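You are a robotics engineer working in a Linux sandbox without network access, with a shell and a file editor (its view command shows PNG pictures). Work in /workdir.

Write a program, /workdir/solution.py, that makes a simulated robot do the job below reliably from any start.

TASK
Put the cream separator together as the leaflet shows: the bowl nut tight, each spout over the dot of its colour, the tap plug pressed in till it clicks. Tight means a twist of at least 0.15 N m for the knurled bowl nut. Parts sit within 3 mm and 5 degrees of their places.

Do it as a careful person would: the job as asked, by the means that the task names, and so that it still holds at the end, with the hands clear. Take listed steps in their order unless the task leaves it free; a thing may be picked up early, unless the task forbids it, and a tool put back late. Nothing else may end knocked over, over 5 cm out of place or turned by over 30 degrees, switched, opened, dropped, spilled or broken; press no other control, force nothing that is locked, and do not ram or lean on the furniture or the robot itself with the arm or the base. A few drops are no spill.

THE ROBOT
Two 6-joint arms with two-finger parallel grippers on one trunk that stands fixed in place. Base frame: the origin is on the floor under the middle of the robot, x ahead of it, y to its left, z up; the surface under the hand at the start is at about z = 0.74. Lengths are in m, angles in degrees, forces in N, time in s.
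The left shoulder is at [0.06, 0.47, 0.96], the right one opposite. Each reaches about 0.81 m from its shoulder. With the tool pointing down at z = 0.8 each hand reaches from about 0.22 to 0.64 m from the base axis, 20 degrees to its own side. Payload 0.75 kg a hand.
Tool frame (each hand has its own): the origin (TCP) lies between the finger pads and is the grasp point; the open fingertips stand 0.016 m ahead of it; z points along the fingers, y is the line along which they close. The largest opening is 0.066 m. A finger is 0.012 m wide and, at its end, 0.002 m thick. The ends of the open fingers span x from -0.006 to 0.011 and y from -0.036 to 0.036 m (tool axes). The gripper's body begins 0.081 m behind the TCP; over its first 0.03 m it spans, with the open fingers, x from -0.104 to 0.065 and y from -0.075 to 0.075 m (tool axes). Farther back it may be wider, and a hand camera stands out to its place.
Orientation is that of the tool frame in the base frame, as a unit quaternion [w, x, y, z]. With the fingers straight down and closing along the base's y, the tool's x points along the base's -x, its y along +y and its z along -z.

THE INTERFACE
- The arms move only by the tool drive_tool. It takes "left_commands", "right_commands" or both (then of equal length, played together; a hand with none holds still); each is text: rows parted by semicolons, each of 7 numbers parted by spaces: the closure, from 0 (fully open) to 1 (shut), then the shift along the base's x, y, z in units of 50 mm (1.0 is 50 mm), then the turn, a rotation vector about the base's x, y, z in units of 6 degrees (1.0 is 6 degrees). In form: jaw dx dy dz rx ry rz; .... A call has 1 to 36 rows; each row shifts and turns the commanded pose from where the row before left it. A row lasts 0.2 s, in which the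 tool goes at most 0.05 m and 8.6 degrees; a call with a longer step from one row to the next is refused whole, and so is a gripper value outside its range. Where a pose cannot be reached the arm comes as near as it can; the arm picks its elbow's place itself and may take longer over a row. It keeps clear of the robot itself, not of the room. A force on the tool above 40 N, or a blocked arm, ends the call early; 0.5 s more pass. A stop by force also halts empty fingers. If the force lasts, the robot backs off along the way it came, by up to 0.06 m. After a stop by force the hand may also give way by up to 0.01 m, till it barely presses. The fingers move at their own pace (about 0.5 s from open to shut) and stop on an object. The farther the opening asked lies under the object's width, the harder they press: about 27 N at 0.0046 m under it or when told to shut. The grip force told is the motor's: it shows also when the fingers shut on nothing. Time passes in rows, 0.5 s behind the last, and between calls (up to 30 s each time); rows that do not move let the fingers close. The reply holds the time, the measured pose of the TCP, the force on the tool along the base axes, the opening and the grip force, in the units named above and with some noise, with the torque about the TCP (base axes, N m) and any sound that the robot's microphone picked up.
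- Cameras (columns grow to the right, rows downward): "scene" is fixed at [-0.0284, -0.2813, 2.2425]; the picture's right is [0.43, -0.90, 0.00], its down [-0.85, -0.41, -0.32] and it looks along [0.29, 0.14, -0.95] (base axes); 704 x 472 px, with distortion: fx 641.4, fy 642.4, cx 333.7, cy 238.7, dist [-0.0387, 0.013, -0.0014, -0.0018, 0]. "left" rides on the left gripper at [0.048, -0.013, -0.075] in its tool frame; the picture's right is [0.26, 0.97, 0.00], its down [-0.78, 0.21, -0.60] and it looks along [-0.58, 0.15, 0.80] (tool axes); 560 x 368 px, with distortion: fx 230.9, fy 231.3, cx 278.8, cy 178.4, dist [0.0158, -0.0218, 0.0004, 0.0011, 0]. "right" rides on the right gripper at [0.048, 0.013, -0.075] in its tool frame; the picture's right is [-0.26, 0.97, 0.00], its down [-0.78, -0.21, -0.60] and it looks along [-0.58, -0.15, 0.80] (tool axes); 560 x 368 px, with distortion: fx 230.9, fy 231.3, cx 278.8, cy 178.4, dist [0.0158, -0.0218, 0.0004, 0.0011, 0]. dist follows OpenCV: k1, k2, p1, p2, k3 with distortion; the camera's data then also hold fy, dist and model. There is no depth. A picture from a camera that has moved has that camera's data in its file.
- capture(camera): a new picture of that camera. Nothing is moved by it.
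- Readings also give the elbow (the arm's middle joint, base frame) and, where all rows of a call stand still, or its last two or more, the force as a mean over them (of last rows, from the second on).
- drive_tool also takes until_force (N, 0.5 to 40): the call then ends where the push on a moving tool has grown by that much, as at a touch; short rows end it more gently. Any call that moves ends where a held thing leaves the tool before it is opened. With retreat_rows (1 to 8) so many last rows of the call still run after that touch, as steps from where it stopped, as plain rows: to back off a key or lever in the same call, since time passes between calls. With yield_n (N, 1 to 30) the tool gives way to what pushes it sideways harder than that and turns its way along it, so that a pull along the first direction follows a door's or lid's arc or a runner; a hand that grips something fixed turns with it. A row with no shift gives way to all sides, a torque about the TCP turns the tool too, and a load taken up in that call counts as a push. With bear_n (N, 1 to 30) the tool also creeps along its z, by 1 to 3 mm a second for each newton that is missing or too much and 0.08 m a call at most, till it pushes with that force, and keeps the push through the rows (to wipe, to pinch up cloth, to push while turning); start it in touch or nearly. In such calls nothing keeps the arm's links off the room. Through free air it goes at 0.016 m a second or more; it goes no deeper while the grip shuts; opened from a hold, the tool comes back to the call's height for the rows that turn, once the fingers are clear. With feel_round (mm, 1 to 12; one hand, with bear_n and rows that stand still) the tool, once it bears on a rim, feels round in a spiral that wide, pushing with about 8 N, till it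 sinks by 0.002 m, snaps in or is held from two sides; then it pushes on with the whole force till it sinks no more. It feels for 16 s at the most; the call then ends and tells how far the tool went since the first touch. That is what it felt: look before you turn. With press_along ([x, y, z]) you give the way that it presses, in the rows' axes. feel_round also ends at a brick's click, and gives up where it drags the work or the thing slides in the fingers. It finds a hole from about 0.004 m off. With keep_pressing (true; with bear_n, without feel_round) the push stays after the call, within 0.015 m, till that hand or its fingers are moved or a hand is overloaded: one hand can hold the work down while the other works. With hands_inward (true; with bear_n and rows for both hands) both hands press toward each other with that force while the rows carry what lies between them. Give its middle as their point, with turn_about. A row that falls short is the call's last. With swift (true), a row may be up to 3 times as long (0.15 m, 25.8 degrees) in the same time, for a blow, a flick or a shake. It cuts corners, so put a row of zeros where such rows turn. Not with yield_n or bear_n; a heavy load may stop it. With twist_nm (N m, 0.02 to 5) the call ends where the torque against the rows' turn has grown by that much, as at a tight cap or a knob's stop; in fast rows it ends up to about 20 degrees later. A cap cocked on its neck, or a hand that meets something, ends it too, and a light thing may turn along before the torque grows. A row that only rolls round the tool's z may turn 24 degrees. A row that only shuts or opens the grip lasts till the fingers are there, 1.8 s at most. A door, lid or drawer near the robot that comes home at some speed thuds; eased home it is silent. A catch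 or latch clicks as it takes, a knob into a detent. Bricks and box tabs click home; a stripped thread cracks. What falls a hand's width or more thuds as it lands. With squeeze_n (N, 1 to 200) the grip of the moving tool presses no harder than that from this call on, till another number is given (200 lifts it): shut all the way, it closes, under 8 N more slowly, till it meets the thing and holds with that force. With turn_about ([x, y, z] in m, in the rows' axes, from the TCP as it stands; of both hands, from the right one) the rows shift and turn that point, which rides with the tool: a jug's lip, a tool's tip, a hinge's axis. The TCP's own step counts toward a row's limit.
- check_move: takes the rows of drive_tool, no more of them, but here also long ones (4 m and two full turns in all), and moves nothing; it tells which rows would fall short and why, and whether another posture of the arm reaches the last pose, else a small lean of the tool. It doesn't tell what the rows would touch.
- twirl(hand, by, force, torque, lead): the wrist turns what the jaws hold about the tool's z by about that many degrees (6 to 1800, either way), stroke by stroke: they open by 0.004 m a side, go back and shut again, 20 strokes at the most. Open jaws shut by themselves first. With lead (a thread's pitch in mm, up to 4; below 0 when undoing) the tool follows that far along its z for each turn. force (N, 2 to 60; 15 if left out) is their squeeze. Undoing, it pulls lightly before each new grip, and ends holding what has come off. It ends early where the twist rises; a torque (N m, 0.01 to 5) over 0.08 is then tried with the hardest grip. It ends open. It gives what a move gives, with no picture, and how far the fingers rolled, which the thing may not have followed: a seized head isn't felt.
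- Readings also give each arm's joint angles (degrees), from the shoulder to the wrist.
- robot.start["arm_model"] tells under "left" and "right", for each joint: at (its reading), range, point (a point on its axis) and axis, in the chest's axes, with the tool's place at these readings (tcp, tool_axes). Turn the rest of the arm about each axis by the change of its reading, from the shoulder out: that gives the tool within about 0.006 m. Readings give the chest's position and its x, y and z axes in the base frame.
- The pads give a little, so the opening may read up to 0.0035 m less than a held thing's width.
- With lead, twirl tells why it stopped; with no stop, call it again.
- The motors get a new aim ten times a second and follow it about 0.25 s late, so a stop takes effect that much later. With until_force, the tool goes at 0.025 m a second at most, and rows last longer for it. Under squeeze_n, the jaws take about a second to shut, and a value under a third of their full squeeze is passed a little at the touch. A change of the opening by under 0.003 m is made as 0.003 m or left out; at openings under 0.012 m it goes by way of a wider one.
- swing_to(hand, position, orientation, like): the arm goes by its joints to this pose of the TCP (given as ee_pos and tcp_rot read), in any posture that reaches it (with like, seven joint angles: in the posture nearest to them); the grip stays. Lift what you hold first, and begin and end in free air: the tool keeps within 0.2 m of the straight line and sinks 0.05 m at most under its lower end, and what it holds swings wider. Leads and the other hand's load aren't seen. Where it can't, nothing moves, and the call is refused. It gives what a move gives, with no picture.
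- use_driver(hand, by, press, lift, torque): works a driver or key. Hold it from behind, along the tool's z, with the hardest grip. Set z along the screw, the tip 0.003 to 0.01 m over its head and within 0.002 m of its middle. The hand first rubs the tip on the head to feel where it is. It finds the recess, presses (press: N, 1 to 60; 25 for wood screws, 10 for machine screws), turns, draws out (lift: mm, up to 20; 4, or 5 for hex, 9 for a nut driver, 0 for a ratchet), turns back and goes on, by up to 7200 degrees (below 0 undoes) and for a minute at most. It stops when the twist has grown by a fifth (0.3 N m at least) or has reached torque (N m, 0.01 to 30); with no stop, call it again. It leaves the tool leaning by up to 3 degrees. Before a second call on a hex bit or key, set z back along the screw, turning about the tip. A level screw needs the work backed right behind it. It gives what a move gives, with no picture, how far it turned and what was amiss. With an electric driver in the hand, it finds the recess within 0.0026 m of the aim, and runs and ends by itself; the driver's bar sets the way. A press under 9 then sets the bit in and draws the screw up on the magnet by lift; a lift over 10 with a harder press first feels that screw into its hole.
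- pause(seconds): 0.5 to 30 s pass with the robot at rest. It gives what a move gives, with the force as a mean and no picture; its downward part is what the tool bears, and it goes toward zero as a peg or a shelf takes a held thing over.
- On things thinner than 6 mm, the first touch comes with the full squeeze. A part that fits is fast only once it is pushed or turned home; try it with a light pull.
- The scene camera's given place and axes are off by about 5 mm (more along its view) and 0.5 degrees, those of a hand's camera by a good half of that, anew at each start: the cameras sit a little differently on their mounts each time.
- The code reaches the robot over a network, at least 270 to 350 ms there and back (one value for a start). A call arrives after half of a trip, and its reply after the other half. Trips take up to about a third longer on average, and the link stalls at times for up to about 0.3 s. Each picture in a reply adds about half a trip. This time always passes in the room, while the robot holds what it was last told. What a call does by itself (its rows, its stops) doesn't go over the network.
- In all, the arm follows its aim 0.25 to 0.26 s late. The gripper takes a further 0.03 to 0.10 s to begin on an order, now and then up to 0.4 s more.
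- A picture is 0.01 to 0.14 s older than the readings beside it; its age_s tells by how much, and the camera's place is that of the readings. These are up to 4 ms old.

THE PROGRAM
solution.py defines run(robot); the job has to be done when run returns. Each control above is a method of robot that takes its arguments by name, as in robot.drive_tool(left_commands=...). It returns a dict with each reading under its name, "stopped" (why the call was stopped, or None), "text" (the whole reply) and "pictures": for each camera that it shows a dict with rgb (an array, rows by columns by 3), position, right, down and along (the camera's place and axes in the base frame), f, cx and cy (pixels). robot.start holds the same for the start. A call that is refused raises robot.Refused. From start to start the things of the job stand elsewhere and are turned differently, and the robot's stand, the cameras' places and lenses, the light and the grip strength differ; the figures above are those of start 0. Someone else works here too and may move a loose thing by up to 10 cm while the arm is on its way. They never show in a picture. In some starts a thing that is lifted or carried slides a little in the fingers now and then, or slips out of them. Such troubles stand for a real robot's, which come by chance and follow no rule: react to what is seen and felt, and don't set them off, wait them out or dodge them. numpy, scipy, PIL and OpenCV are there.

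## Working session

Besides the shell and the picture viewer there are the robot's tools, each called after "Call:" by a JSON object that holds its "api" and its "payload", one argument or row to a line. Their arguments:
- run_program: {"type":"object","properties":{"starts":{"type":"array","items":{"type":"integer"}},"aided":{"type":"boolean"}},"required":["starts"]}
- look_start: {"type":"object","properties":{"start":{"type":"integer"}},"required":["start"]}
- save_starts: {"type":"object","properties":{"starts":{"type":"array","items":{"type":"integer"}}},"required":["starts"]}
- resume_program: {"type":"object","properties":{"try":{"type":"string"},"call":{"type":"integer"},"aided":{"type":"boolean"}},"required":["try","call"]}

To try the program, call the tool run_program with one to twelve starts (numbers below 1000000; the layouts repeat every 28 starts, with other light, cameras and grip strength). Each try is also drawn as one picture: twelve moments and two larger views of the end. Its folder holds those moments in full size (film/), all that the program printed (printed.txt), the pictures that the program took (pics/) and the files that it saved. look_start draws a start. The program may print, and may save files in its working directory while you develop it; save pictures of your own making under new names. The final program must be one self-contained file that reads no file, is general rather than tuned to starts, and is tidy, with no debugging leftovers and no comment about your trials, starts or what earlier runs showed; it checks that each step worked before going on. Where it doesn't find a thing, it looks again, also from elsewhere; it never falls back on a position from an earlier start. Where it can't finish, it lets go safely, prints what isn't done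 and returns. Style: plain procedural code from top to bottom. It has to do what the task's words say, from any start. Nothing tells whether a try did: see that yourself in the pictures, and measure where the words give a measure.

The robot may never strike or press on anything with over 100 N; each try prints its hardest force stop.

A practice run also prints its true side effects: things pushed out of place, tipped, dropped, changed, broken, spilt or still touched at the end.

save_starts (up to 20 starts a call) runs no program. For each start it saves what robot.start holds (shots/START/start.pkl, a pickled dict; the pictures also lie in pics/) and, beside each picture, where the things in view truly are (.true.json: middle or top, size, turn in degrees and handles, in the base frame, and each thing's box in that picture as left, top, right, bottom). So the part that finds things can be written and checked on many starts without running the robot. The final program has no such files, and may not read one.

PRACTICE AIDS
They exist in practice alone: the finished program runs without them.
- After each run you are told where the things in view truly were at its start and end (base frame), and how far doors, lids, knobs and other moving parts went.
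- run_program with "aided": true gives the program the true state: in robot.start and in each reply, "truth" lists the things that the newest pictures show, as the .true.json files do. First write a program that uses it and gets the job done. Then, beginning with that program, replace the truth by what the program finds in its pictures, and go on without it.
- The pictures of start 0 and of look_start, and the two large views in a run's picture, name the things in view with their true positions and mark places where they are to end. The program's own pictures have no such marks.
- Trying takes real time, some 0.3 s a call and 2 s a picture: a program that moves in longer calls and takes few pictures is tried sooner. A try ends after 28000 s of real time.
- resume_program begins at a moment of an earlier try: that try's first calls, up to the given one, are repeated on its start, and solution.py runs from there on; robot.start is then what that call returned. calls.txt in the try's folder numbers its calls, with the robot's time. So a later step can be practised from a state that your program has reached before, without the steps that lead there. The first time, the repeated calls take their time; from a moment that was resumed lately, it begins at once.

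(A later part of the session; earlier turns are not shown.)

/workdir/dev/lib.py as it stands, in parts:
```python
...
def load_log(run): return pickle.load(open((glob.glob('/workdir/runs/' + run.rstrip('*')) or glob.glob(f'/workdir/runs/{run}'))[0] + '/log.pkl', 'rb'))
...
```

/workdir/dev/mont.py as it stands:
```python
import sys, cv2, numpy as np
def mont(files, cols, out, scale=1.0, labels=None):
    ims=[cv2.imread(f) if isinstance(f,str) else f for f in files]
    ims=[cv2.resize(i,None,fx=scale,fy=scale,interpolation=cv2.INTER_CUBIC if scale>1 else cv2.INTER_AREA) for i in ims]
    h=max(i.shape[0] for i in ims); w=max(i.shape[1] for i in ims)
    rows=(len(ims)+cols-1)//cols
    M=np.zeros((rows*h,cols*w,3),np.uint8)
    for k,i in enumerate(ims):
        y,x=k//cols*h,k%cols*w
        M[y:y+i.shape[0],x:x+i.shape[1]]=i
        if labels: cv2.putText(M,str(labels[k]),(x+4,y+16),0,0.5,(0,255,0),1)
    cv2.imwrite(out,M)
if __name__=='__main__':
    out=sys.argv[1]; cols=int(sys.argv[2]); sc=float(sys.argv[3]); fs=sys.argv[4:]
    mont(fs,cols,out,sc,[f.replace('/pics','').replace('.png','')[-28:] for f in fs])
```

View /workdir/tmp/m.png

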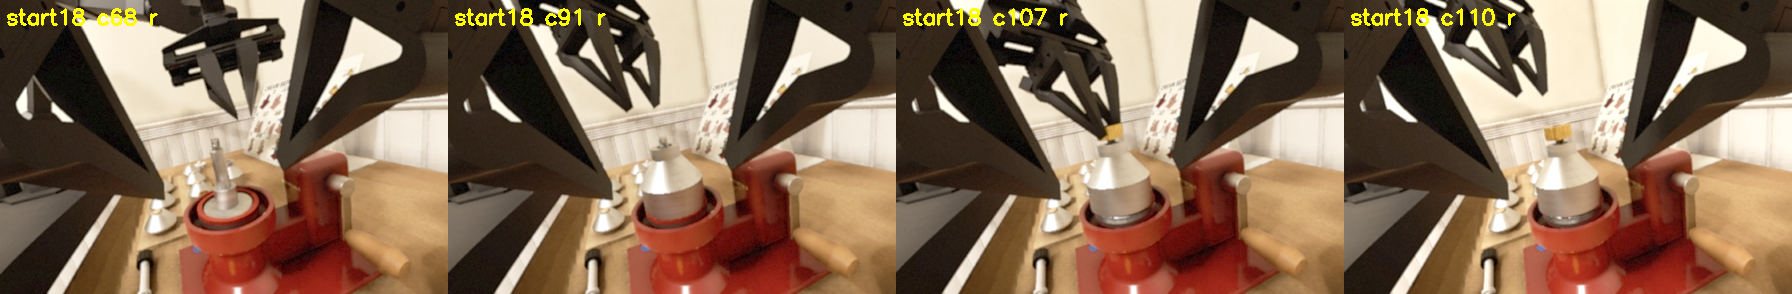

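```bash
cd /workdir; cat > tmp/a.py <<'E'
exec(open('/workdir/dev/lib.py').read())
for run in ('025_start3','025_start5','025_start12','025_start20','025_start27','026_start2','026_start14','026_start18','026_start20'):
    L=load_log(run); a=[e[1] for e in L if e[0]=='note' and e[2].startswith('sight nut')][-1]; b=[e[1] for e in L if e[0]=='note' and e[2].startswith('DONE fit the nut')][0]
    a=[e[1] for e in L if e[0]=='note' and e[2].startswith('down to -0.5')][0]-3
    out=[]; last=None
    for e in L:
        if e[0]=='reply' and a<=e[1].get('call',0)<=b and e[1]['true']:
            t=e[1]['true']; g=lambda n:([v for k,v in t.items() if n in k] or [[0]*5])[0]
            n,h,r,B=g('nut'),g('hood'),g('ring'),g('bowl base')
            s='n(%d,%d,%d) b%d h%d r%d'%(round((n[0]-B[0])*1e3),round((n[1]-B[1])*1e3),round(n[2]*1e3)-740,B[4],h[4],r[4])
            if s!=last: out.append(s)
            last=s
    print(run,' > '.join(out))
E
python tmp/a.py
```

```text
025_start3 n(-2,1,175) b0 h0 r0 > n(0,0,173) b0 h2 r2 > n(0,1,174) b1 h2 r2 > n(0,0,173) b0 h4 r0 > n(0,-1,173) b0 h0 r0
025_start5 n(2,3,179) b0 h0 r0 > n(0,3,175) b1 h1 r1 > n(0,2,175) b1 h1 r1 > n(-1,0,173) b0 h0 r0 > n(0,0,173) b0 h0 r0
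025_start12 n(2,2,177) b0 h0 r0 > n(1,0,173) b1 h3 r1 > n(-1,1,173) b1 h2 r1 > n(0,1,173) b0 h3 r0 > n(0,0,173) b0 h3 r0
025_start20 n(0,2,179) b0 h0 r0 > n(0,2,175) b1 h1 r1 > n(0,2,178) b0 h0 r0 > n(0,0,173) b0 h3 r0
025_start27 n(0,0,179) b0 h0 r0 > n(1,0,173) b0 h5 r5 > n(0,0,173) b0 h4 r4
026_start2 n(0,2,176) b0 h0 r0 > n(0,0,173) b0 h0 r0
026_start14 n(0,0,176) b0 h0 r0 > n(0,-1,175) b0 h0 r0 > n(0,0,173) b0 h0 r0
026_start18 n(0,2,178) b0 h0 r0 > n(0,1,173) b1 h5 r5 > n(0,0,173) b0 h4 r4
026_start20 n(-1,2,177) b0 h0 r0 > n(0,0,173) b0 h0 r0 > n(0,1,174) b1 h1 r1 > n(0,0,173) b0 h0 r0
```

```bash
cd /workdir; wc -l src/*; cat dev/mk.sh; cat src/m_nut.py; cat src/n_job.py; cat src/z_run.py
```

```text
   134 src/a_geometry.py
    76 src/b_arm.py
    50 src/c_shapes.py
   132 src/d_belief.py
   372 src/e_vision.py
   287 src/f_find.py
   260 src/g_room.py
   100 src/h_plan.py
    92 src/i_survey.py
   155 src/j_watch.py
   271 src/k_handle.py
   159 src/l_check.py
   125 src/m_nut.py
   110 src/n_job.py
    30 src/z_run.py
  2353 total
#!/bin/bash
# mk.sh "python expr for PARTS" ["RESUME tuple"] : dev build
cd /workdir; (sed '/^def run(robot)/,$d' src/z_run.py; echo "PARTS = $1"; echo "RESUME = ${2:-None}"; cat dev/xmain.py) > tmp/main.py; dev/build.sh tmp/main.py
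python - <<P
s=open('/workdir/solution.py').read(); a="for attempt in range(6):\n        try:"; assert a in s
open('/workdir/solution.py','w').write(s.replace(a,a.replace('6','${TRIES:-3}')))
P
# ---------------------------------------------------------------- the nut

PITCH = 1.5 * MM
TWIST = 0.22
NECK_GRIP = Grip(0, 61.3, 12, 50, 30.5, 46, (-90, -85, -80, -75, -70, -65, 75, 85))
NUT_GRIP = Grip(0, 10.5, 11.5, 42, 28.4, 38, range(-50, 51, 10))


def nut_gap():
    """How far the nut still is over the hood."""
    return (invert(pose_of('hood')) @ pose_of('nut'))[2, 3] - SHAPES['hood'][0]['outline'][-1, 1]


def plan_strokes():
    """Grips for one hand to hold the bowl still and for the other to turn the nut far at a go."""
    best = {'merit': -np.inf}
    bowl, nut = seat_of('hood'), seat_of('hood') @ frame(66 * MM * UP)
    holds = [way @ grip_pose(NECK_GRIP, tilt) for tilt in NECK_GRIP.tilts for way in TURNS]
    for hand in SIDE:
        hold_costs = visit_costs(other_hand(hand), ['hood', 'nut'], [bowl @ hold for hold in holds], 0.01, NECK_GRIP.opening * MM)
        able = [index for index in hold_costs.argsort()[:40] if hold_costs[index] < np.inf]
        for tilt in NUT_GRIP.tilts if able else ():
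            grips = [way @ grip_pose(NUT_GRIP, tilt) for way in TURNS[::-1]]
            poses = [nut @ grip for grip in grips]
            room = apart(poses, hand_balls(NUT_GRIP.release * MM), [bowl @ holds[index] for index in able], hand_balls(NECK_GRIP.width * MM))
            costs = np.where(room > -1 * MM, 2 * np.exp(-np.maximum(room, -1 * MM) / (3 * MM)), np.inf) + hold_costs[able]
            costs += visit_costs(hand, ['hood', 'nut'], poses, 0.01, NUT_GRIP.release * MM)[:, None]
            worst = costs
            for steps in range(1, 11):
                worst = np.maximum(worst, np.roll(costs, -steps, 0))
                first, hold = np.unravel_index(worst.argmin(), worst.shape)
                merit = np.log(steps) - 0.3 * worst.min() - abs(tilt - 5) / 80
                if merit > best['merit']:
                    joints = np.array([readings_for(hand, poses[(first + step) % len(poses)]) for step in range(steps + 1)])
                    if np.abs(np.diff(joints, axis=0)).max() < 40 * DEG:
                        best = {'merit': merit, 'hand': hand, 'grip': grips[first], 'stroke': steps * 15 * DEG, 'hold': holds[able[hold]]}
                        best['tilt'] = tilt, NECK_GRIP.tilts[able[hold] // 24], round(float(worst.min()), 1), round(1e3 * float(np.roll(room[:, hold], -first)[:steps + 1].min()), 1)  #dbg
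    demand('hand' in best, 'the hands cannot reach it together')
    return best


def pinch_neck(hand, hold):
    """Grips the hood by its neck, between its cone and the nut. The opening tells where the fingers have met it."""
    ARMS[hand]['jaw'] = 1 - NECK_GRIP.opening * MM / OPENING
    make_way(hand, [backed(seat_of('hood') @ hold, 0.06), seat_of('hood') @ hold])
    travel(hand, backed(seat_of('hood') @ hold, 0.06))
    watch(hand, 'nut')
    glide(hand, backed(seat_of('hood') @ hold, 0.025), 0.008)
    watch(hand, 'nut')
    T = seat_of('hood') @ hold
    for _ in range(4):
        glide(hand, T, 0.008)
        settle(hand, T, pad_point(NECK_GRIP), 1.2 * MM, 0.8 * MM)
        set_jaw(hand, 0)
        wide = ARMS[hand]['width'] / MM - NECK_GRIP.width
        note('neck', wide, ARMS[hand]['squeeze'], (carry(tool_pose(hand), pad_point(NECK_GRIP)) - carry(T, pad_point(NECK_GRIP))) / MM)  #dbg
        if abs(wide) < 2.2:
            return
        set_jaw(hand, NECK_GRIP.opening * MM)
        T = shifted(T, np.sign(wide) * 1.5 * MM * UP)
    raise RuntimeError('the grip misses the neck of the hood')


def bear_down(hand):
    """The base under the hood is kept from spinning only while the hood is pressed on it."""
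    reply = press(hand, ARMS[hand]['q'], carry(tool_pose(hand), pad_point(NECK_GRIP)), 9, np.zeros(3))
    demand(not reply['stopped'], reply['stopped'])


def nut_axis():
    return seat_of('nut', misfit('nut')[1] + SEATS['nut'].home)


def stroke_nut(hand, grip, stroke):
    """Grips the nut, turns it on till the stroke ends or the twist rises, and goes back. Tells how far it turned."""
    axis, drop = nut_axis(), PITCH * stroke / (2 * np.pi)
    settle(hand, axis @ grip, pad_point(NUT_GRIP), 1.3 * MM, 1.2 * MM)
    set_jaw(hand, 0)
    demand(holds(hand, NUT_GRIP), 'the grip missed it')
    reply = orbit(hand, axis, grip, 0, -stroke, drop, 8 * DEG, free=False, twist_nm=TWIST)
    turned = stroke / 2 - wrap(difference(tool_pose(hand), axis @ grip)[5] + stroke / 2)
    note('stroke', turned / DEG, 'gap', nut_gap() / MM, 'torque', reply[hand + '_wrist_torque'][2], 'w', ARMS[hand]['width'] / MM, 'hold', ARMS[other_hand(hand)]['width'] / MM, ARMS[other_hand(hand)]['squeeze'], reply['stopped'], STATE['heard'])  #dbg
    demand(not reply['stopped'] or 'torque' in reply['stopped'], reply['stopped'])
    set_jaw(hand, NUT_GRIP.release * MM)
    drop = min(drop * turned / stroke, max(nut_gap(), 0))
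    THINGS['nut']['T'] = shifted(THINGS['nut']['T'], -drop * UP)
    loosen('nut', spread_of(0.1, 0.3, 0.1))
    back = orbit(hand, axis, grip, -turned, 0, drop)
    demand(not back['stopped'], back['stopped'])
    if reply['stopped']:
        bear_down(other_hand(hand))
    return turned if reply['stopped'] else np.inf


def tighten():
    """One hand holds the bowl, which would spin, while the other runs the nut down till its twist rises at once."""
    plan = plan_strokes()
    hand, helper = plan['hand'], other_hand(plan['hand'])
    note('strokes', hand, plan['tilt'], plan['stroke'] / DEG, plan['merit'])  #dbg
    pinch_neck(helper, plan['hold'])
    bear_down(helper)
    ARMS[hand]['jaw'] = 1 - NUT_GRIP.opening * MM / OPENING
    travel(hand, backed(nut_axis() @ plan['grip'], 0.04))
    watch(hand, 'nut')
    glide(hand, nut_axis() @ plan['grip'], 0.008)
    stops, spare = [np.inf], 3 + 2 * np.pi / plan['stroke']
    for count in range(int(10 * 2 * np.pi / plan['stroke'])):
        stops.append(stroke_nut(hand, plan['grip'], plan['stroke']))
        if count % 3 == 2 or nut_gap() < 1.5 * MM:
            watch(helper, 'nut')
        spare -= nut_gap() < 0.7 * MM
        tight = nut_gap() < 1.2 * MM and stops[-2] < np.inf and stops[-1] < 45 * DEG
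        if tight or spare < 0:
            break
    glide(hand, backed(tool_pose(hand), 0.045), 0.01)
    watch(hand, 'nut')
    park(hand)
    relax(helper)
    set_jaw(helper, NECK_GRIP.release * MM)
    glide(helper, backed(tool_pose(helper), 0.06), 0.01)
    watch(helper, 'nut')
    demand(nut_gap() < 1.2 * MM, 'it does not run down')
    demand(tight, 'its twist does not rise')


# ---------------------------------------------------------------- the job

def find_missing():
    for name in missing():
        demand(search(name), 'the %s is nowhere to be seen' % name)


def fit_part(name):
    """One try at bringing a part home from where it is."""
    if (name not in THINGS or THINGS[name]['parent'] == 'stand') and inspect(name):
        return
    find_missing()
    if not mounted(name):
        bring_within_reach(name)
    plans = picking(name, homing(name), pose_of(name))
    demand(plans, 'no hand can bring it home')
    plan = plans[0]
    note('plan', name, plan['hand'], int(plan['tilt']), plan['cost'])  #dbg
    forget_load(name)
    take(name, plan)
    if name == 'plug':
        STATE['heard'] = ''
    put(name, plan)
    let_go(name, 'stand')
    demand(inspect(name, (other_hand(plan['hand']), plan['hand'])), 'it does not sit right')
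    if name == 'hood':
        for inner in filter(mounted, DISCS + ['top disc', 'ring']):
            del THINGS[inner]


def forget_load(name):
    """The float rides in the chamber and the plug in the tank; they are looked for again when those are back."""
    load = {'chamber': 'float', 'tank': 'plug'}.get(name)
    if load in THINGS and THINGS[load]['parent'] == 'stand':
        del THINGS[load]


def take_off(name):
    """Takes a cup off the machine and back to its place on the table."""
    forget_load(name)
    goal = THINGS[name]['origin']
    plans = placing(name, picking(name, all_holds(name), pose_of(name)), goal, 0.05)
    demand(plans, 'no hand can take off the ' + name)
    note('take off', name, plans[0]['hand'], plans[0]['cost'])  #dbg
    move_aside(name, dict(plans[0], goal=goal))


def mend_stack(fitted):
    """Where a cup has jumped out of its seat, takes off what lies on it and builds up again."""
    cups = [name for name in CUPS if name in fitted]
    on_machine = lambda name: THINGS[name]['parent'] == 'stand'
    if not cups or on_machine(cups[-1]) and inspect(cups[-1]):
        return
    first = next((name for name in cups if not (on_machine(name) and inspect(name))), cups[-1])
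    note('MEND from', first)  #dbg
    upper = list(filter(on_machine, CUPS[CUPS.index(first) + 1:]))
    for name in upper:
        inspect(name)
    for name in filter(mounted, reversed(upper)):
        take_off(name)
    for name in fitted[fitted.index(first):]:
        fit_part(name)


def lay_out_plug():
    """The cups will be in the way later, so a plug that lies badly is moved before they go on."""
    find_missing()
    bring_within_reach('plug')


def draw_back(hand):
    """Opens an empty hand a little and takes it out of any tight place."""
    if arm_room(hand, [ARMS[hand]['q']])[0] < 15 * MM or ARMS[hand]['jaw'] == 1:
        set_jaw(hand, max(ARMS[hand]['width'] + 0.012, 0.02))
        T = tool_pose(hand)
        ways = [line(hand, goal, 0.008) for goal in (backed(T, 0.06), shifted(T, 0.06 * UP))]
        move(hand, max(filter(None, ways), key=lambda way: np.minimum(arm_room(hand, way), 10 * MM).mean(), default=None))


def free_hands():
    """Empties the hands after a try that went wrong."""
    for hand in SIDE:
        relax(hand)
    for hand in sorted(SIDE, key=lambda hand: -tool_pose(hand)[2, 3]):
        name = held_by(hand)
        if name and holds(hand, THINGS[name]['grip']):
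            put_back(name)
            continue
        if name:
            over_machine = np.linalg.norm((pose_of(name) - pose_of('stand'))[:2, 3]) < 0.04
            adopt(name, 'stand' if over_machine else None)
            THINGS[name]['lost'] = True
        draw_back(hand)


def persist(step, names, fitted):
    """Does a step; where that goes wrong, it frees the hands, sees to the parts fitted so far and tries again."""
    for attempt in range(6):
        try:
            if attempt:
                free_hands()
                mend_stack(fitted)
            return step(*names)
        except Exception as error:
            trouble = error
            import traceback; note('TROUBLE', step.__name__, names, str(error), '' if isinstance(error, RuntimeError) else traceback.format_exc()); print(step.__name__, *names, error)  #dbg
            photograph('left'); photograph('right')  #dbg
    raise trouble


def steps():
    """The job in the leaflet's order: what each step is to achieve, the step and its part."""
    for name in SEATS:
        if name == 'blue spout':
            yield 'bring the plug within reach', lay_out_plug, ()
        yield 'fit the ' + name, fit_part, (name,)
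        if name == 'nut':
            yield 'tighten the nut', tighten, ()
        if name == 'plug':
            yield 'press in the plug', press_plug, ()
        if name in DOTS or name == 'plug':
            yield 'set the spouts over their dots', set_spouts, ()


def run(robot):
    start_up(robot)
    to_do, fitted = [('find the parts', survey, ())] + list(steps()), []
    try:
        while to_do:
            _, step, names = to_do[0]
            persist(step, names, fitted)
            fitted += names
            to_do.pop(0)
    except Exception as trouble:
        print('Stopped: %s. Not done: %s.' % (trouble, ', '.join(dict.fromkeys(aim for aim, _, _ in to_do))))
    for clear_away, arguments in (free_hands, ()), (park, ('right',)), (park, ('left',)):
        try:
            clear_away(*arguments)
        except Exception as trouble:
            print('The hands may not be clear: %s.' % trouble)
```

```bash
cd /workdir; cat src/b_arm.py src/c_shapes.py src/k_handle.py
```

```text
# ---------------------------------------------------------------- moving the arms

OPENING = 0.066
STICK = np.array([0.03, 0.10, 0.05, 0.08, 0.08, 0.15]) * DEG
STIFFNESS = np.array([100, 400, 430, 12, 57, 11.5])


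def demand(condition, trouble):
    if not condition:
        raise RuntimeError(trouble)


def take_readings(reply):
    for hand, arm in ARMS.items():
        q = np.delete(reply[hand + '_joint angles'], 2) * DEG
        q[[0, 3, 5]] *= -SIDE[hand]
        tcp = forward(hand, q)[:3, 3]
        J = jacobian(hand, q, tcp)[:3]
        arm['q'] = q + J.T @ np.linalg.solve(J @ J.T + 0.03 * np.eye(3), reply[hand + '_ee_pos'] - tcp)
        arm['width'] = reply[hand + '_gripper_width']
        arm['squeeze'] = reply[hand + '_grip_force']  #dbg
        arm['borne'] = reply[hand + '_contact_force'][2]
    STATE['heard'] += reply.get('heard') or ''
    STATE['reply'] = reply  #dbg
    record('reply', dict({k: v for k, v in reply.items() if k not in ('pictures', 'truth', 'arm_model', 'text')}, call=CALLS[0], true=brief(reply.get('truth'))), {h: (a['q'], a.get('aim'), a.get('way')) for h, a in ARMS.items()})  #dbg
    return reply


def lead(hand, q, way):
    """How far each motor's aim lies from its joint while that moves this way, by sag and friction."""
    load = gravity_levers(hand, q)
    friction = np.array([0.14, 0.40 + 0.95 * abs(load[1]), 0.42, 0.14, 0.22, 0.14])
    return (way * friction - load * [0, 1.6, 0.45, 0.3, 0.35, 0]) * DEG


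def send(hand, aims, **options):
    """Plays motor aims, one row each; a step too long for a row is split. A stop brings both arms to rest."""
    arm, rows = ARMS[hand], []
    last = forward(hand, arm['aim'])
    for aim in aims:
        pose = forward(hand, aim)
        step = difference(pose, last)
        count = int(max(np.linalg.norm(step[:3]) / 0.049, np.linalg.norm(step[3:]) / (8.5 * DEG))) + 1
        row = np.r_[arm['jaw'], step[:3] / 0.05 / count, step[3:] / (6 * DEG) / count]
        rows += [' '.join('%.5f' % value for value in row)] * count
        last, arm['aim'] = pose, aim
    for first in range(0, len(rows), 36):
        reply = take_readings(STATE['robot'].drive_tool(**{hand + '_commands': '; '.join(rows[first:first + 36])}, **options))
        if reply['stopped']:
            for stopped, arm in ARMS.items():
                arm.update(way=np.zeros(6), aim=arm['q'] + lead(stopped, arm['q'], np.zeros(6)))
            break
    return reply


def follow(hand, path, rest=1, free=True, **options):
    """Leads the joints along a path. A move in free air also shows where the aim has drifted to."""
    arm = ARMS[hand]
    held, aim, way, aims = arm['q'], arm['aim'], arm['way'], []
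    moved, trust = np.zeros(6, bool), min(0.3 + np.abs(path[-1] - held).max() / (40 * DEG), 0.7)
    for q in path:
        moving = np.abs(q - held) > STICK
        new_way = np.where(moving, np.sign(q - held), way)
        ahead = lead(hand, q, new_way)
        if not aims and new_way[1] != way[1]:
            aims.append(np.where(moving, held + ahead, aim))
        held, aim, way = np.where(moving, q, held), np.where(moving, q + ahead, aim), new_way
        moved |= moving
        aims.append(aim)
    arm['way'] = way
    reply = send(hand, aims + [aim] * rest, **options)
    if free and not reply['stopped']:
        arm['aim'] = arm['aim'] + trust * moved * (arm['q'] - held)
    return reply


# ---------------------------------------------------------------- the parts

def body(outline, place=None, rounded=False):
    """A solid of revolution: (radius, height) corners in mm, up the outside and down the inside."""
    return {'outline': np.reshape(outline, (-1, 2)) * MM, 'place': frame() if place is None else place, 'rounded': rounded}


def box(place, x, y, z):
    """A box by its ranges in mm along the axes of a place."""
    ranges = np.array([x, y, z]) * MM
    return invert(place @ frame(ranges.mean(1))), (ranges[:, 1] - ranges[:, 0]) / 2


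def cup(height, inside):
    """A cup that stands with its foot lip in the chamfered rim of the one below."""
    return body([45, 0, 45, 7.8, 52, 7.8, 52, height, 47.3, height, 45.8, height - 1.5] + inside)


def pipe(height):
    return body([7, 56, 7, 117.5, 4.8, 117.5], frame(height * MM * UP, about_y(100.4 * DEG)))


DOTS = {'blue spout': np.array([-44, 62.5, 7.4]) * MM, 'yellow spout': np.array([-44, -62.5, 7.4]) * MM}
SHAPES = {
    'stand': [body([50.3, 7, 35.2, 20.3, 35.2, 61.3, 52, 75, 52, 96.8, 47.3, 96.8, 45.8, 95.3, 45.8, 75.7, 12.1, 75.7, 12.1, 88, 5, 88, 5, 111, 0, 111])],
    'base': [body([35.2, 0, 35.2, 4.8, 28.1, 4.8, 28.1, 8.8, 13, 8.8, 13, 30.2, 8, 30.2, 8, 73, 4.6, 74.6, 4.6, 87, 0, 87])],
    'ring': [body([29.8, 0, 35, 0, 35, 4.8, 29.8, 4.8, 29.8, 0])],
    'disc': [body([29.7, 0, 29.7, 2.6, 13, 24.6, 8.45, 24.6])],
    'top disc': [body([29.7, 0, 29.7, 2.6, 11.7, 24, 11.7, 34.7, 8.4, 34.7])],
    'hood': [body([35.1, 0, 35.1, 28, 16, 54.1, 16, 66, 8.2, 66])],
    'nut': [body([14.55, 0, 14.55, 13, 5, 13])],
    'blue spout': [cup(58, [45.8, 39, 42, 39, 42, 45, 38.9, 45, 38.9, 36, 45.8, 36, 45.8, 8, 42.5, 8, 42.5, 0, 45, 0]), pipe(55.6)],
    'yellow spout': [cup(42, [45.8, 15, 25, 15, 25, 21, 21.8, 21, 21.8, 12, 42.5, 12, 42.5, 0, 45, 0]), pipe(31.6)],
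    'chamber': [cup(46, [45.8, 11, 30, 11, 30, 17, 27.8, 17, 27.8, 11, 3.5, 11])],
    'float': [body([25, 0, 25, 10, 23, 12, 7, 12, 7, 24, 5, 26, 0, 26], rounded=True)],
    'tank': [body([45, 0, 45, 8, 52, 8, 80, 50, 80, 80, 76.3, 80, 76.3, 50.2, 47.9, 11.1, 10, 11.1, 10, 26, 5.8, 26])],
    'holder': [body([24, 0, 24, 4.6, 12, 4.6, 12, 20, 4.4, 20])],
    'plug': [body([0, 0, 4.4, 0, 4.4, 14, 7.6, 14, 7.6, 18.2, 5.05, 18.2, 5.05, 63.7, 11.7, 63.7, 11.7, 82, 0, 82])],
}

# The stand's plate, and what rises from it: column, bridge, crank and handle. Ranges in mm from the spindle.
PLATE = (-72, 170), (-77, 77), (0, 7)
FITTINGS = [((90, 154), (-23, 23), (0, 126)), ((30, 90), (-20, 20), (0, 56)), ((113, 131), (-47, -23), (35, 112)), ((111, 133), (-100, -46), (33, 55))]

# The outline of a finger as its camera sees it, and two hulls round it: x, distance from the pad, z.
FINGER_EDGE = np.array([[-19.16, 5.12, -35.02], [-1.15, 0.15, 15.09], [8.54, 0.63, 16.58], [16.7, 19.3, -24.86]]) * MM
FINGER_HULLS = [np.array([[-1.2, 0.1, 15.1], [8.5, 0.6, 16.6], [-30, 8.1, -65], [20.8, 28.6, -45.6], [-30, 33, -65]]) * MM,
                np.array([[16, 23, -36], [23, 32, -39], [35, 5, -59], [32, 18, -78], [-19, 31, -70], [-30, 8.1, -65]]) * MM]


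# ---------------------------------------------------------------- taking and setting down

def adopt(name, parent):
    believe(name, invert(pose_of(parent)) @ pose_of(name), np.zeros(6), parent)


def holds(hand, grip):
    return 0.3 * grip.width < ARMS[hand]['width'] / MM < grip.width + 3


def sight(hand, name):
    """Measures how the part lies in the hand, and what shows of the machine behind it."""
    thing, view = THINGS[name], photograph(hand)
    pad = pad_point(thing['grip'])
    before = thing['T']  #dbg
    demand(holds(hand, thing['grip']), 'it has slipped out')
    loosen(name, np.r_[np.full(3, 0.7 * MM), np.full(3, 1 * DEG)], pad)
    fit = fit_pose(view, name)
    if fit is not None and fit['quality'] > 0.9 * thing['clarity'] and fit['surprise'] < 20:
        fit = accept(view, name, fit, 0.45)
    else:
        fit = hunt(view, name, pad)
    demand(fit, 'it does not show in the hand')
    thing['clarity'] = fit['quality']
    fits = [track(view, other) for other in tower()]
    note('sight', name, fit['quality'], 'moved', difference(thing['T'], before) / np.repeat([MM, DEG], 3), [f and round(float(f['quality']), 2) for f in fits], 'w', ARMS[hand]['width'] / MM)  #dbg


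def missing():
    return [name for name in SEATS if name in THINGS and THINGS[name]['lost']]


def track_lying_plug(view):
    """Measures the plug as it rests on the table or the plate, whichever way round it fits better."""
    centre, axis, trials = footprint('plug')[0], pose_of('plug')[:3, 2], []
    for yaw in np.arctan2(axis[1], axis[0]) + np.array([0, np.pi]):
        T = lying_plug(centre, yaw)
        for _ in range(2):
            believe('plug', T, loose_spread('plug', 4))
            fit = fit_pose(view, 'plug')
            if fit:
                step = STATE['P'] @ predict(view, 'plug')[1].T @ fit['pull']
                T = nudged(T, step[THINGS['plug']['slot']])
                T = lying_plug(carry(T, 41 * MM * UP), np.arctan2(T[1, 2], T[0, 2]))
        trials.append((fit['quality'] - 0.05 * len(trials) if fit else 0, T))
    note('plug ways', [round(float(t[0]), 2) for t in trials])  #dbg
    believe('plug', max(trials, key=lambda trial: trial[0])[1], loose_spread('plug', 3))
    return track(view, 'plug', 0.36)


def look_at(hand, name):
    """Measures a part that is about to be gripped, or finds it gone."""
    view = photograph(hand)
    track_neighbours(view, name)
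    loosen(name, loose_spread(THINGS[name]['kind'], 2))
    before = pose_of(name)  #dbg
    fit = track_lying_plug(view) if name == 'plug' and not mounted(name) else track(view, name)
    note('take look', name, fit and fit['quality'], difference(pose_of(name), before) / np.repeat([MM, DEG], 3))  #dbg
    THINGS[name]['lost'] = not fit
    demand(not missing(), 'a part is no longer where it was')


def draw_out(hand, rise):
    """Moves what the hand holds sideways, where something overhangs it."""
    T, balls, best = shifted(tool_pose(hand), 6 * MM * UP), moving_balls(hand), (-np.inf, None)
    for slide in [np.zeros(3)] + [size * way[:3, 0] for size in (0.03, 0.06) for way in TURNS[::2]]:
        parts = np.linspace(0.2, 1, 5)[:, None]
        poses = [shifted(T, shift) for shift in np.r_[parts * slide, slide + parts * rise * UP]]
        if all(within_limits(readings_for(hand, pose)) for pose in poses):
            merit = np.minimum(gaps(poses, balls), 4 * MM).sum() - 0.08 * np.linalg.norm(slide)
            best = max(best, (merit, slide), key=lambda choice: choice[0])
    if np.any(best[1]):
        note('draw out', best[1] / MM)  #dbg
        glide(hand, T, 0.006)
        glide(hand, shifted(T, best[1]), 0.006)


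def take(name, plan):
    """Looks at a part from near by, grips it and lifts it."""
    hand, grip, thing = plan['hand'], plan['grip'], THINGS[name]
    pad, T = pad_point(grip), pose_of(name) @ plan['pick']
    loose = not mounted(name)
    rise = 0.05 if loose else (SEATS[name].clear - SEATS[name].home) * MM
    ARMS[hand]['jaw'] = 1 - grip.opening * MM / OPENING
    make_way(hand, [backed(T, 0.055), T, shifted(T, rise * UP)])
    travel(hand, backed(T, 0.055))
    look_at(hand, name)
    glide(hand, backed(pose_of(name) @ plan['pick'], 0.025))
    look_at(hand, name)
    T = pose_of(name) @ plan['pick']
    settle(hand, backed(T, 0.025), pad, 2.5 * MM, 4 * MM)
    glide(hand, T, 0.008)
    settle(hand, T, pad, 1.3 * MM, 1.3 * MM)
    amiss = carry(T, pad) - carry(tool_pose(hand), pad)  #dbg
    set_jaw(hand, 0)
    note('closed', amiss / MM, 'after', (carry(T, pad) - carry(tool_pose(hand), pad)) / MM, 'width', ARMS[hand]['width'] / MM, ARMS[hand]['squeeze'])  #dbg
    thing.update(grip=grip, clarity=np.inf, origin=pose_of(name) if loose else thing['origin'])
    adopt(name, hand)
    demand(holds(hand, grip), 'the grip missed it')
    gripped = carry(plan['pick'], pad)
    place = carry(thing['T'], gripped) * [1, 0, 1]
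    if name == 'plug':
        axis = thing['T'][:3, 2]
        swing = np.cross(axis, [0, -np.sign(axis[1]), 0])
        thing['T'][:3, :3] = turn(swing / (np.linalg.norm(swing) + 1e-9) * np.arcsin(abs(axis[1]))) @ thing['T'][:3, :3]
    thing['T'][:3, 3] = place - thing['T'][:3, :3] @ gripped
    if name in DOTS:
        loosen_turn(name, 4 * DEG, pad)
        loosen_turn(name, 3 * DEG, thing['T'][:3, 3])
    if name == 'plug' and loose:
        draw_out(hand, rise)
    glide(hand, shifted(tool_pose(hand), rise * UP), 0.01)


def tool_for(name, goal, place):
    """The tool's pose that brings the held part to a goal, about as planned."""
    in_hand = THINGS[name]['T']
    M = place[:3, :3] @ in_hand[:3, :3]
    yaw = 0 if name in DOTS else np.arctan2(M[1, 0] - M[0, 1], M[0, 0] + M[1, 1])
    return goal @ frame(R=about_z(yaw)) @ invert(in_hand)


def sink(hand, T):
    """Goes down slowly to a pose, making up for any sideways error first."""
    level = shifted(T, (tool_pose(hand)[2, 3] - T[2, 3]) * UP)
    move(hand, line(hand, level)[-1:] + line(hand, T, 0.004, level), free=False)


def way_off(name, T, parent):
    """Where the hand goes when it has let go at a pose: back along its fingers, or from a rim up till it is clear."""
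    rise = max(45, (SEATS[name].clear - SEATS[name].release) * (parent == 'stand')) * MM
    return shifted(T, rise * UP) if THINGS[name]['grip'].radius else backed(T, 0.05)


def let_go(name, parent):
    hand = THINGS[name]['parent']
    adopt(name, parent)
    set_jaw(hand, THINGS[name]['grip'].release * MM)
    glide(hand, way_off(name, tool_pose(hand), parent), 0.01)


def put(name, plan):
    """Brings the held part over the machine and lowers it. Where it meets an edge, it goes up and is aimed afresh."""
    hand, grip, seat = plan['hand'], plan['grip'], SEATS[name]
    watcher = other_hand(hand)
    over = lambda height: tool_for(name, seat_of(name, height), plan['place'])
    sight(hand, name)
    make_way(hand, [over(seat.clear + 6)])
    travel(hand, over(seat.clear + 6))
    sight(hand, name)
    busy = [over(height) for height in np.linspace(seat.release, seat.clear, 5)] + [way_off(name, over(seat.release), 'stand')]
    face_seat(watcher, name, busy)
    watch(watcher, name)
    if seat.clear - seat.entry > 25:
        glide(hand, over(seat.clear))
    if name in DOTS:
        glide(hand, over(seat.entry + 12))
        seek_pipe([watcher], name)
        face_seat(watcher, name, busy)
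    first = max(seat.entry - 4, seat.release)
    for attempt in range(10):
        glide(hand, over(seat.entry + 4), 0.008)
        if attempt % 3 == 0:
            sight(hand, name)
        watch(watcher, name)
        for height in np.linspace(first, seat.release, int(np.ceil((first - seat.release) / 12)) + 1):
            sink(hand, over(height))
            note('down to', height - seat.home, difference(pose_of(name), seat_of(name))[:3] / MM, STATE['reply'][hand + '_contact_force'])  #dbg
            if misfit(name)[1] + seat.home > height + 2.5:
                break
        demand(holds(hand, grip), 'it has slipped out')
        loosen(name, np.r_[np.full(3, 0.4 * MM), np.full(3, 0.7 * DEG)], pad_point(grip))
        watch(watcher, name)
        off, above, tilt, turned = misfit(name)
        if above + seat.home < seat.release + 2.5 and off < seat.slack and tilt < 3 and abs(turned) < 2 + attempt:
            return
    raise RuntimeError('it does not go in')


def set_down(name, goal, place):
    """Sets the held part down on the table."""
    hand = THINGS[name]['parent']
    over = lambda height: tool_for(name, shifted(goal, height * UP), place)
    make_way(hand, [over(0.05), over(0)])
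    travel(hand, over(0.05))
    track_neighbours(photograph(hand))
    glide(hand, over(8 * MM))
    sink(hand, over(0))
    relax(hand)
    let_go(name, None)
    believe(name, goal, loose_spread(THINGS[name]['kind'], 3))


def put_back(name):
    """Takes the held part up and back to where it came from."""
    thing = THINGS[name]
    hand, off = thing['parent'], pose_of(name)[:3, 3] - seat_of(name, SEATS[name].clear + 6)[:3, 3]
    if np.hypot(*off[:2]) < 0.03 and off[2] < 0:
        glide(hand, shifted(tool_pose(hand), -off[2] * UP), 0.008)
    places = [way @ invert(thing['T']) for way in (TURNS[:1] if name in DOTS else TURNS)]
    costs = visit_costs(hand, [name], [thing['origin'] @ place for place in places], 0.05, thing['grip'].release * MM)
    set_down(name, thing['origin'], places[costs.argmin()])


def foreseen(name, plan, *arguments):
    """Makes a plan for a part as things will stand when all that goes before it is home."""
    earlier = list(SEATS)[:list(SEATS).index(name)]
    waiting = {other: THINGS[other]['T'] for other in earlier if known(other) and not mounted(other)}
    for other in waiting:
        THINGS[other]['T'] = seat_of(other)
    holds = plan(name, *arguments)
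    for other, T in waiting.items():
        THINGS[other]['T'] = T
    return holds


def homing(name):
    """The holds that can bring a part home."""
    seat = SEATS[name]
    return placing(name, all_holds(THINGS[name]['kind']), seat_of(name, seat.release), (seat.clear - seat.release) * MM)


def free_spots(name):
    """Empty places on the table, first those that both hands reach best."""
    spots = table_grid(0.02).reshape(-1, 3)
    spots = spots[(np.abs(spots - pose_of('stand')[:3, 3] - [0.03, 0, 0]) < [0.19, 0.4, 1]).all(1)]
    radius = 0.055 if name == 'plug' else 0.125 if name in DOTS else footprint(name)[1] + 0.02
    angles = np.arange(16) * np.pi / 8
    probes = np.concatenate([np.c_[r * np.cos(angles), r * np.sin(angles), np.full(16, z), np.zeros(16)]
                             for r in (0.1 * radius, 0.55 * radius, radius) for z in (0.006, 0.03, 0.06)])
    spots = spots[gaps([frame(spot) for spot in spots], probes, [name]) > 5.5 * MM]
    chosen = []
    for spot in sorted(spots, key=lambda spot: max(np.linalg.norm(spot - shoulder(hand)) for hand in SIDE)):
        if all(np.linalg.norm(spot - other) > 0.055 for other in chosen):
            chosen.append(spot)
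    return chosen


def plan_relay(name, homeward, limit):
    """A move to a place on the table from which a part goes home more easily, if there is one."""
    kind, best = THINGS[name]['kind'], None
    goals = [THINGS[name]['origin']] if kind in RACK_LEVEL and 'origin' in THINGS[name] else []
    for spot, yaw in itertools.product(free_spots(name), np.arange(6) * np.pi / 3 if name == 'plug' or name in DOTS else [0]):
        goals.append(lying_plug(spot, yaw) if name == 'plug' else frame(spot, about_z(yaw)))
    picks = picking(name, all_holds(kind), pose_of(name))
    for goal in goals if picks else ():
        onward = foreseen(name, picking, homeward, goal, limit - picks[0]['cost'] / 2 - 0.5)
        moves = onward and placing(name, picks, goal, 0.05, 2 * (limit - onward[0]['cost']))
        if moves:
            best, limit = dict(moves[0], goal=goal), onward[0]['cost'] + moves[0]['cost'] / 2
            best['onward'] = onward[0]['cost'], onward[0]['hand'][0], onward[0]['tilt']  #dbg
    return best


def move_aside(name, plan):
    take(name, plan)
    THINGS[name]['origin'] = plan['goal']
    sight(plan['hand'], name)
    set_down(name, plan['goal'], plan['place'])


def bring_within_reach(name):
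    """Moves a part to another place on the table if it is hard to bring home from where it lies."""
    homeward = foreseen(name, homing)
    direct = min((hold['cost'] for hold in foreseen(name, picking, homeward, pose_of(name))), default=np.inf)
    plan = homeward and direct > homeward[0]['cost'] + 4 and plan_relay(name, homeward, direct - 1)
    if plan:
        note('relay', name, plan['hand'], plan['tilt'], plan['grip'].height, plan['cost'], plan['onward'], plan['goal'][:3, 3] / MM)  #dbg
        move_aside(name, plan)
```

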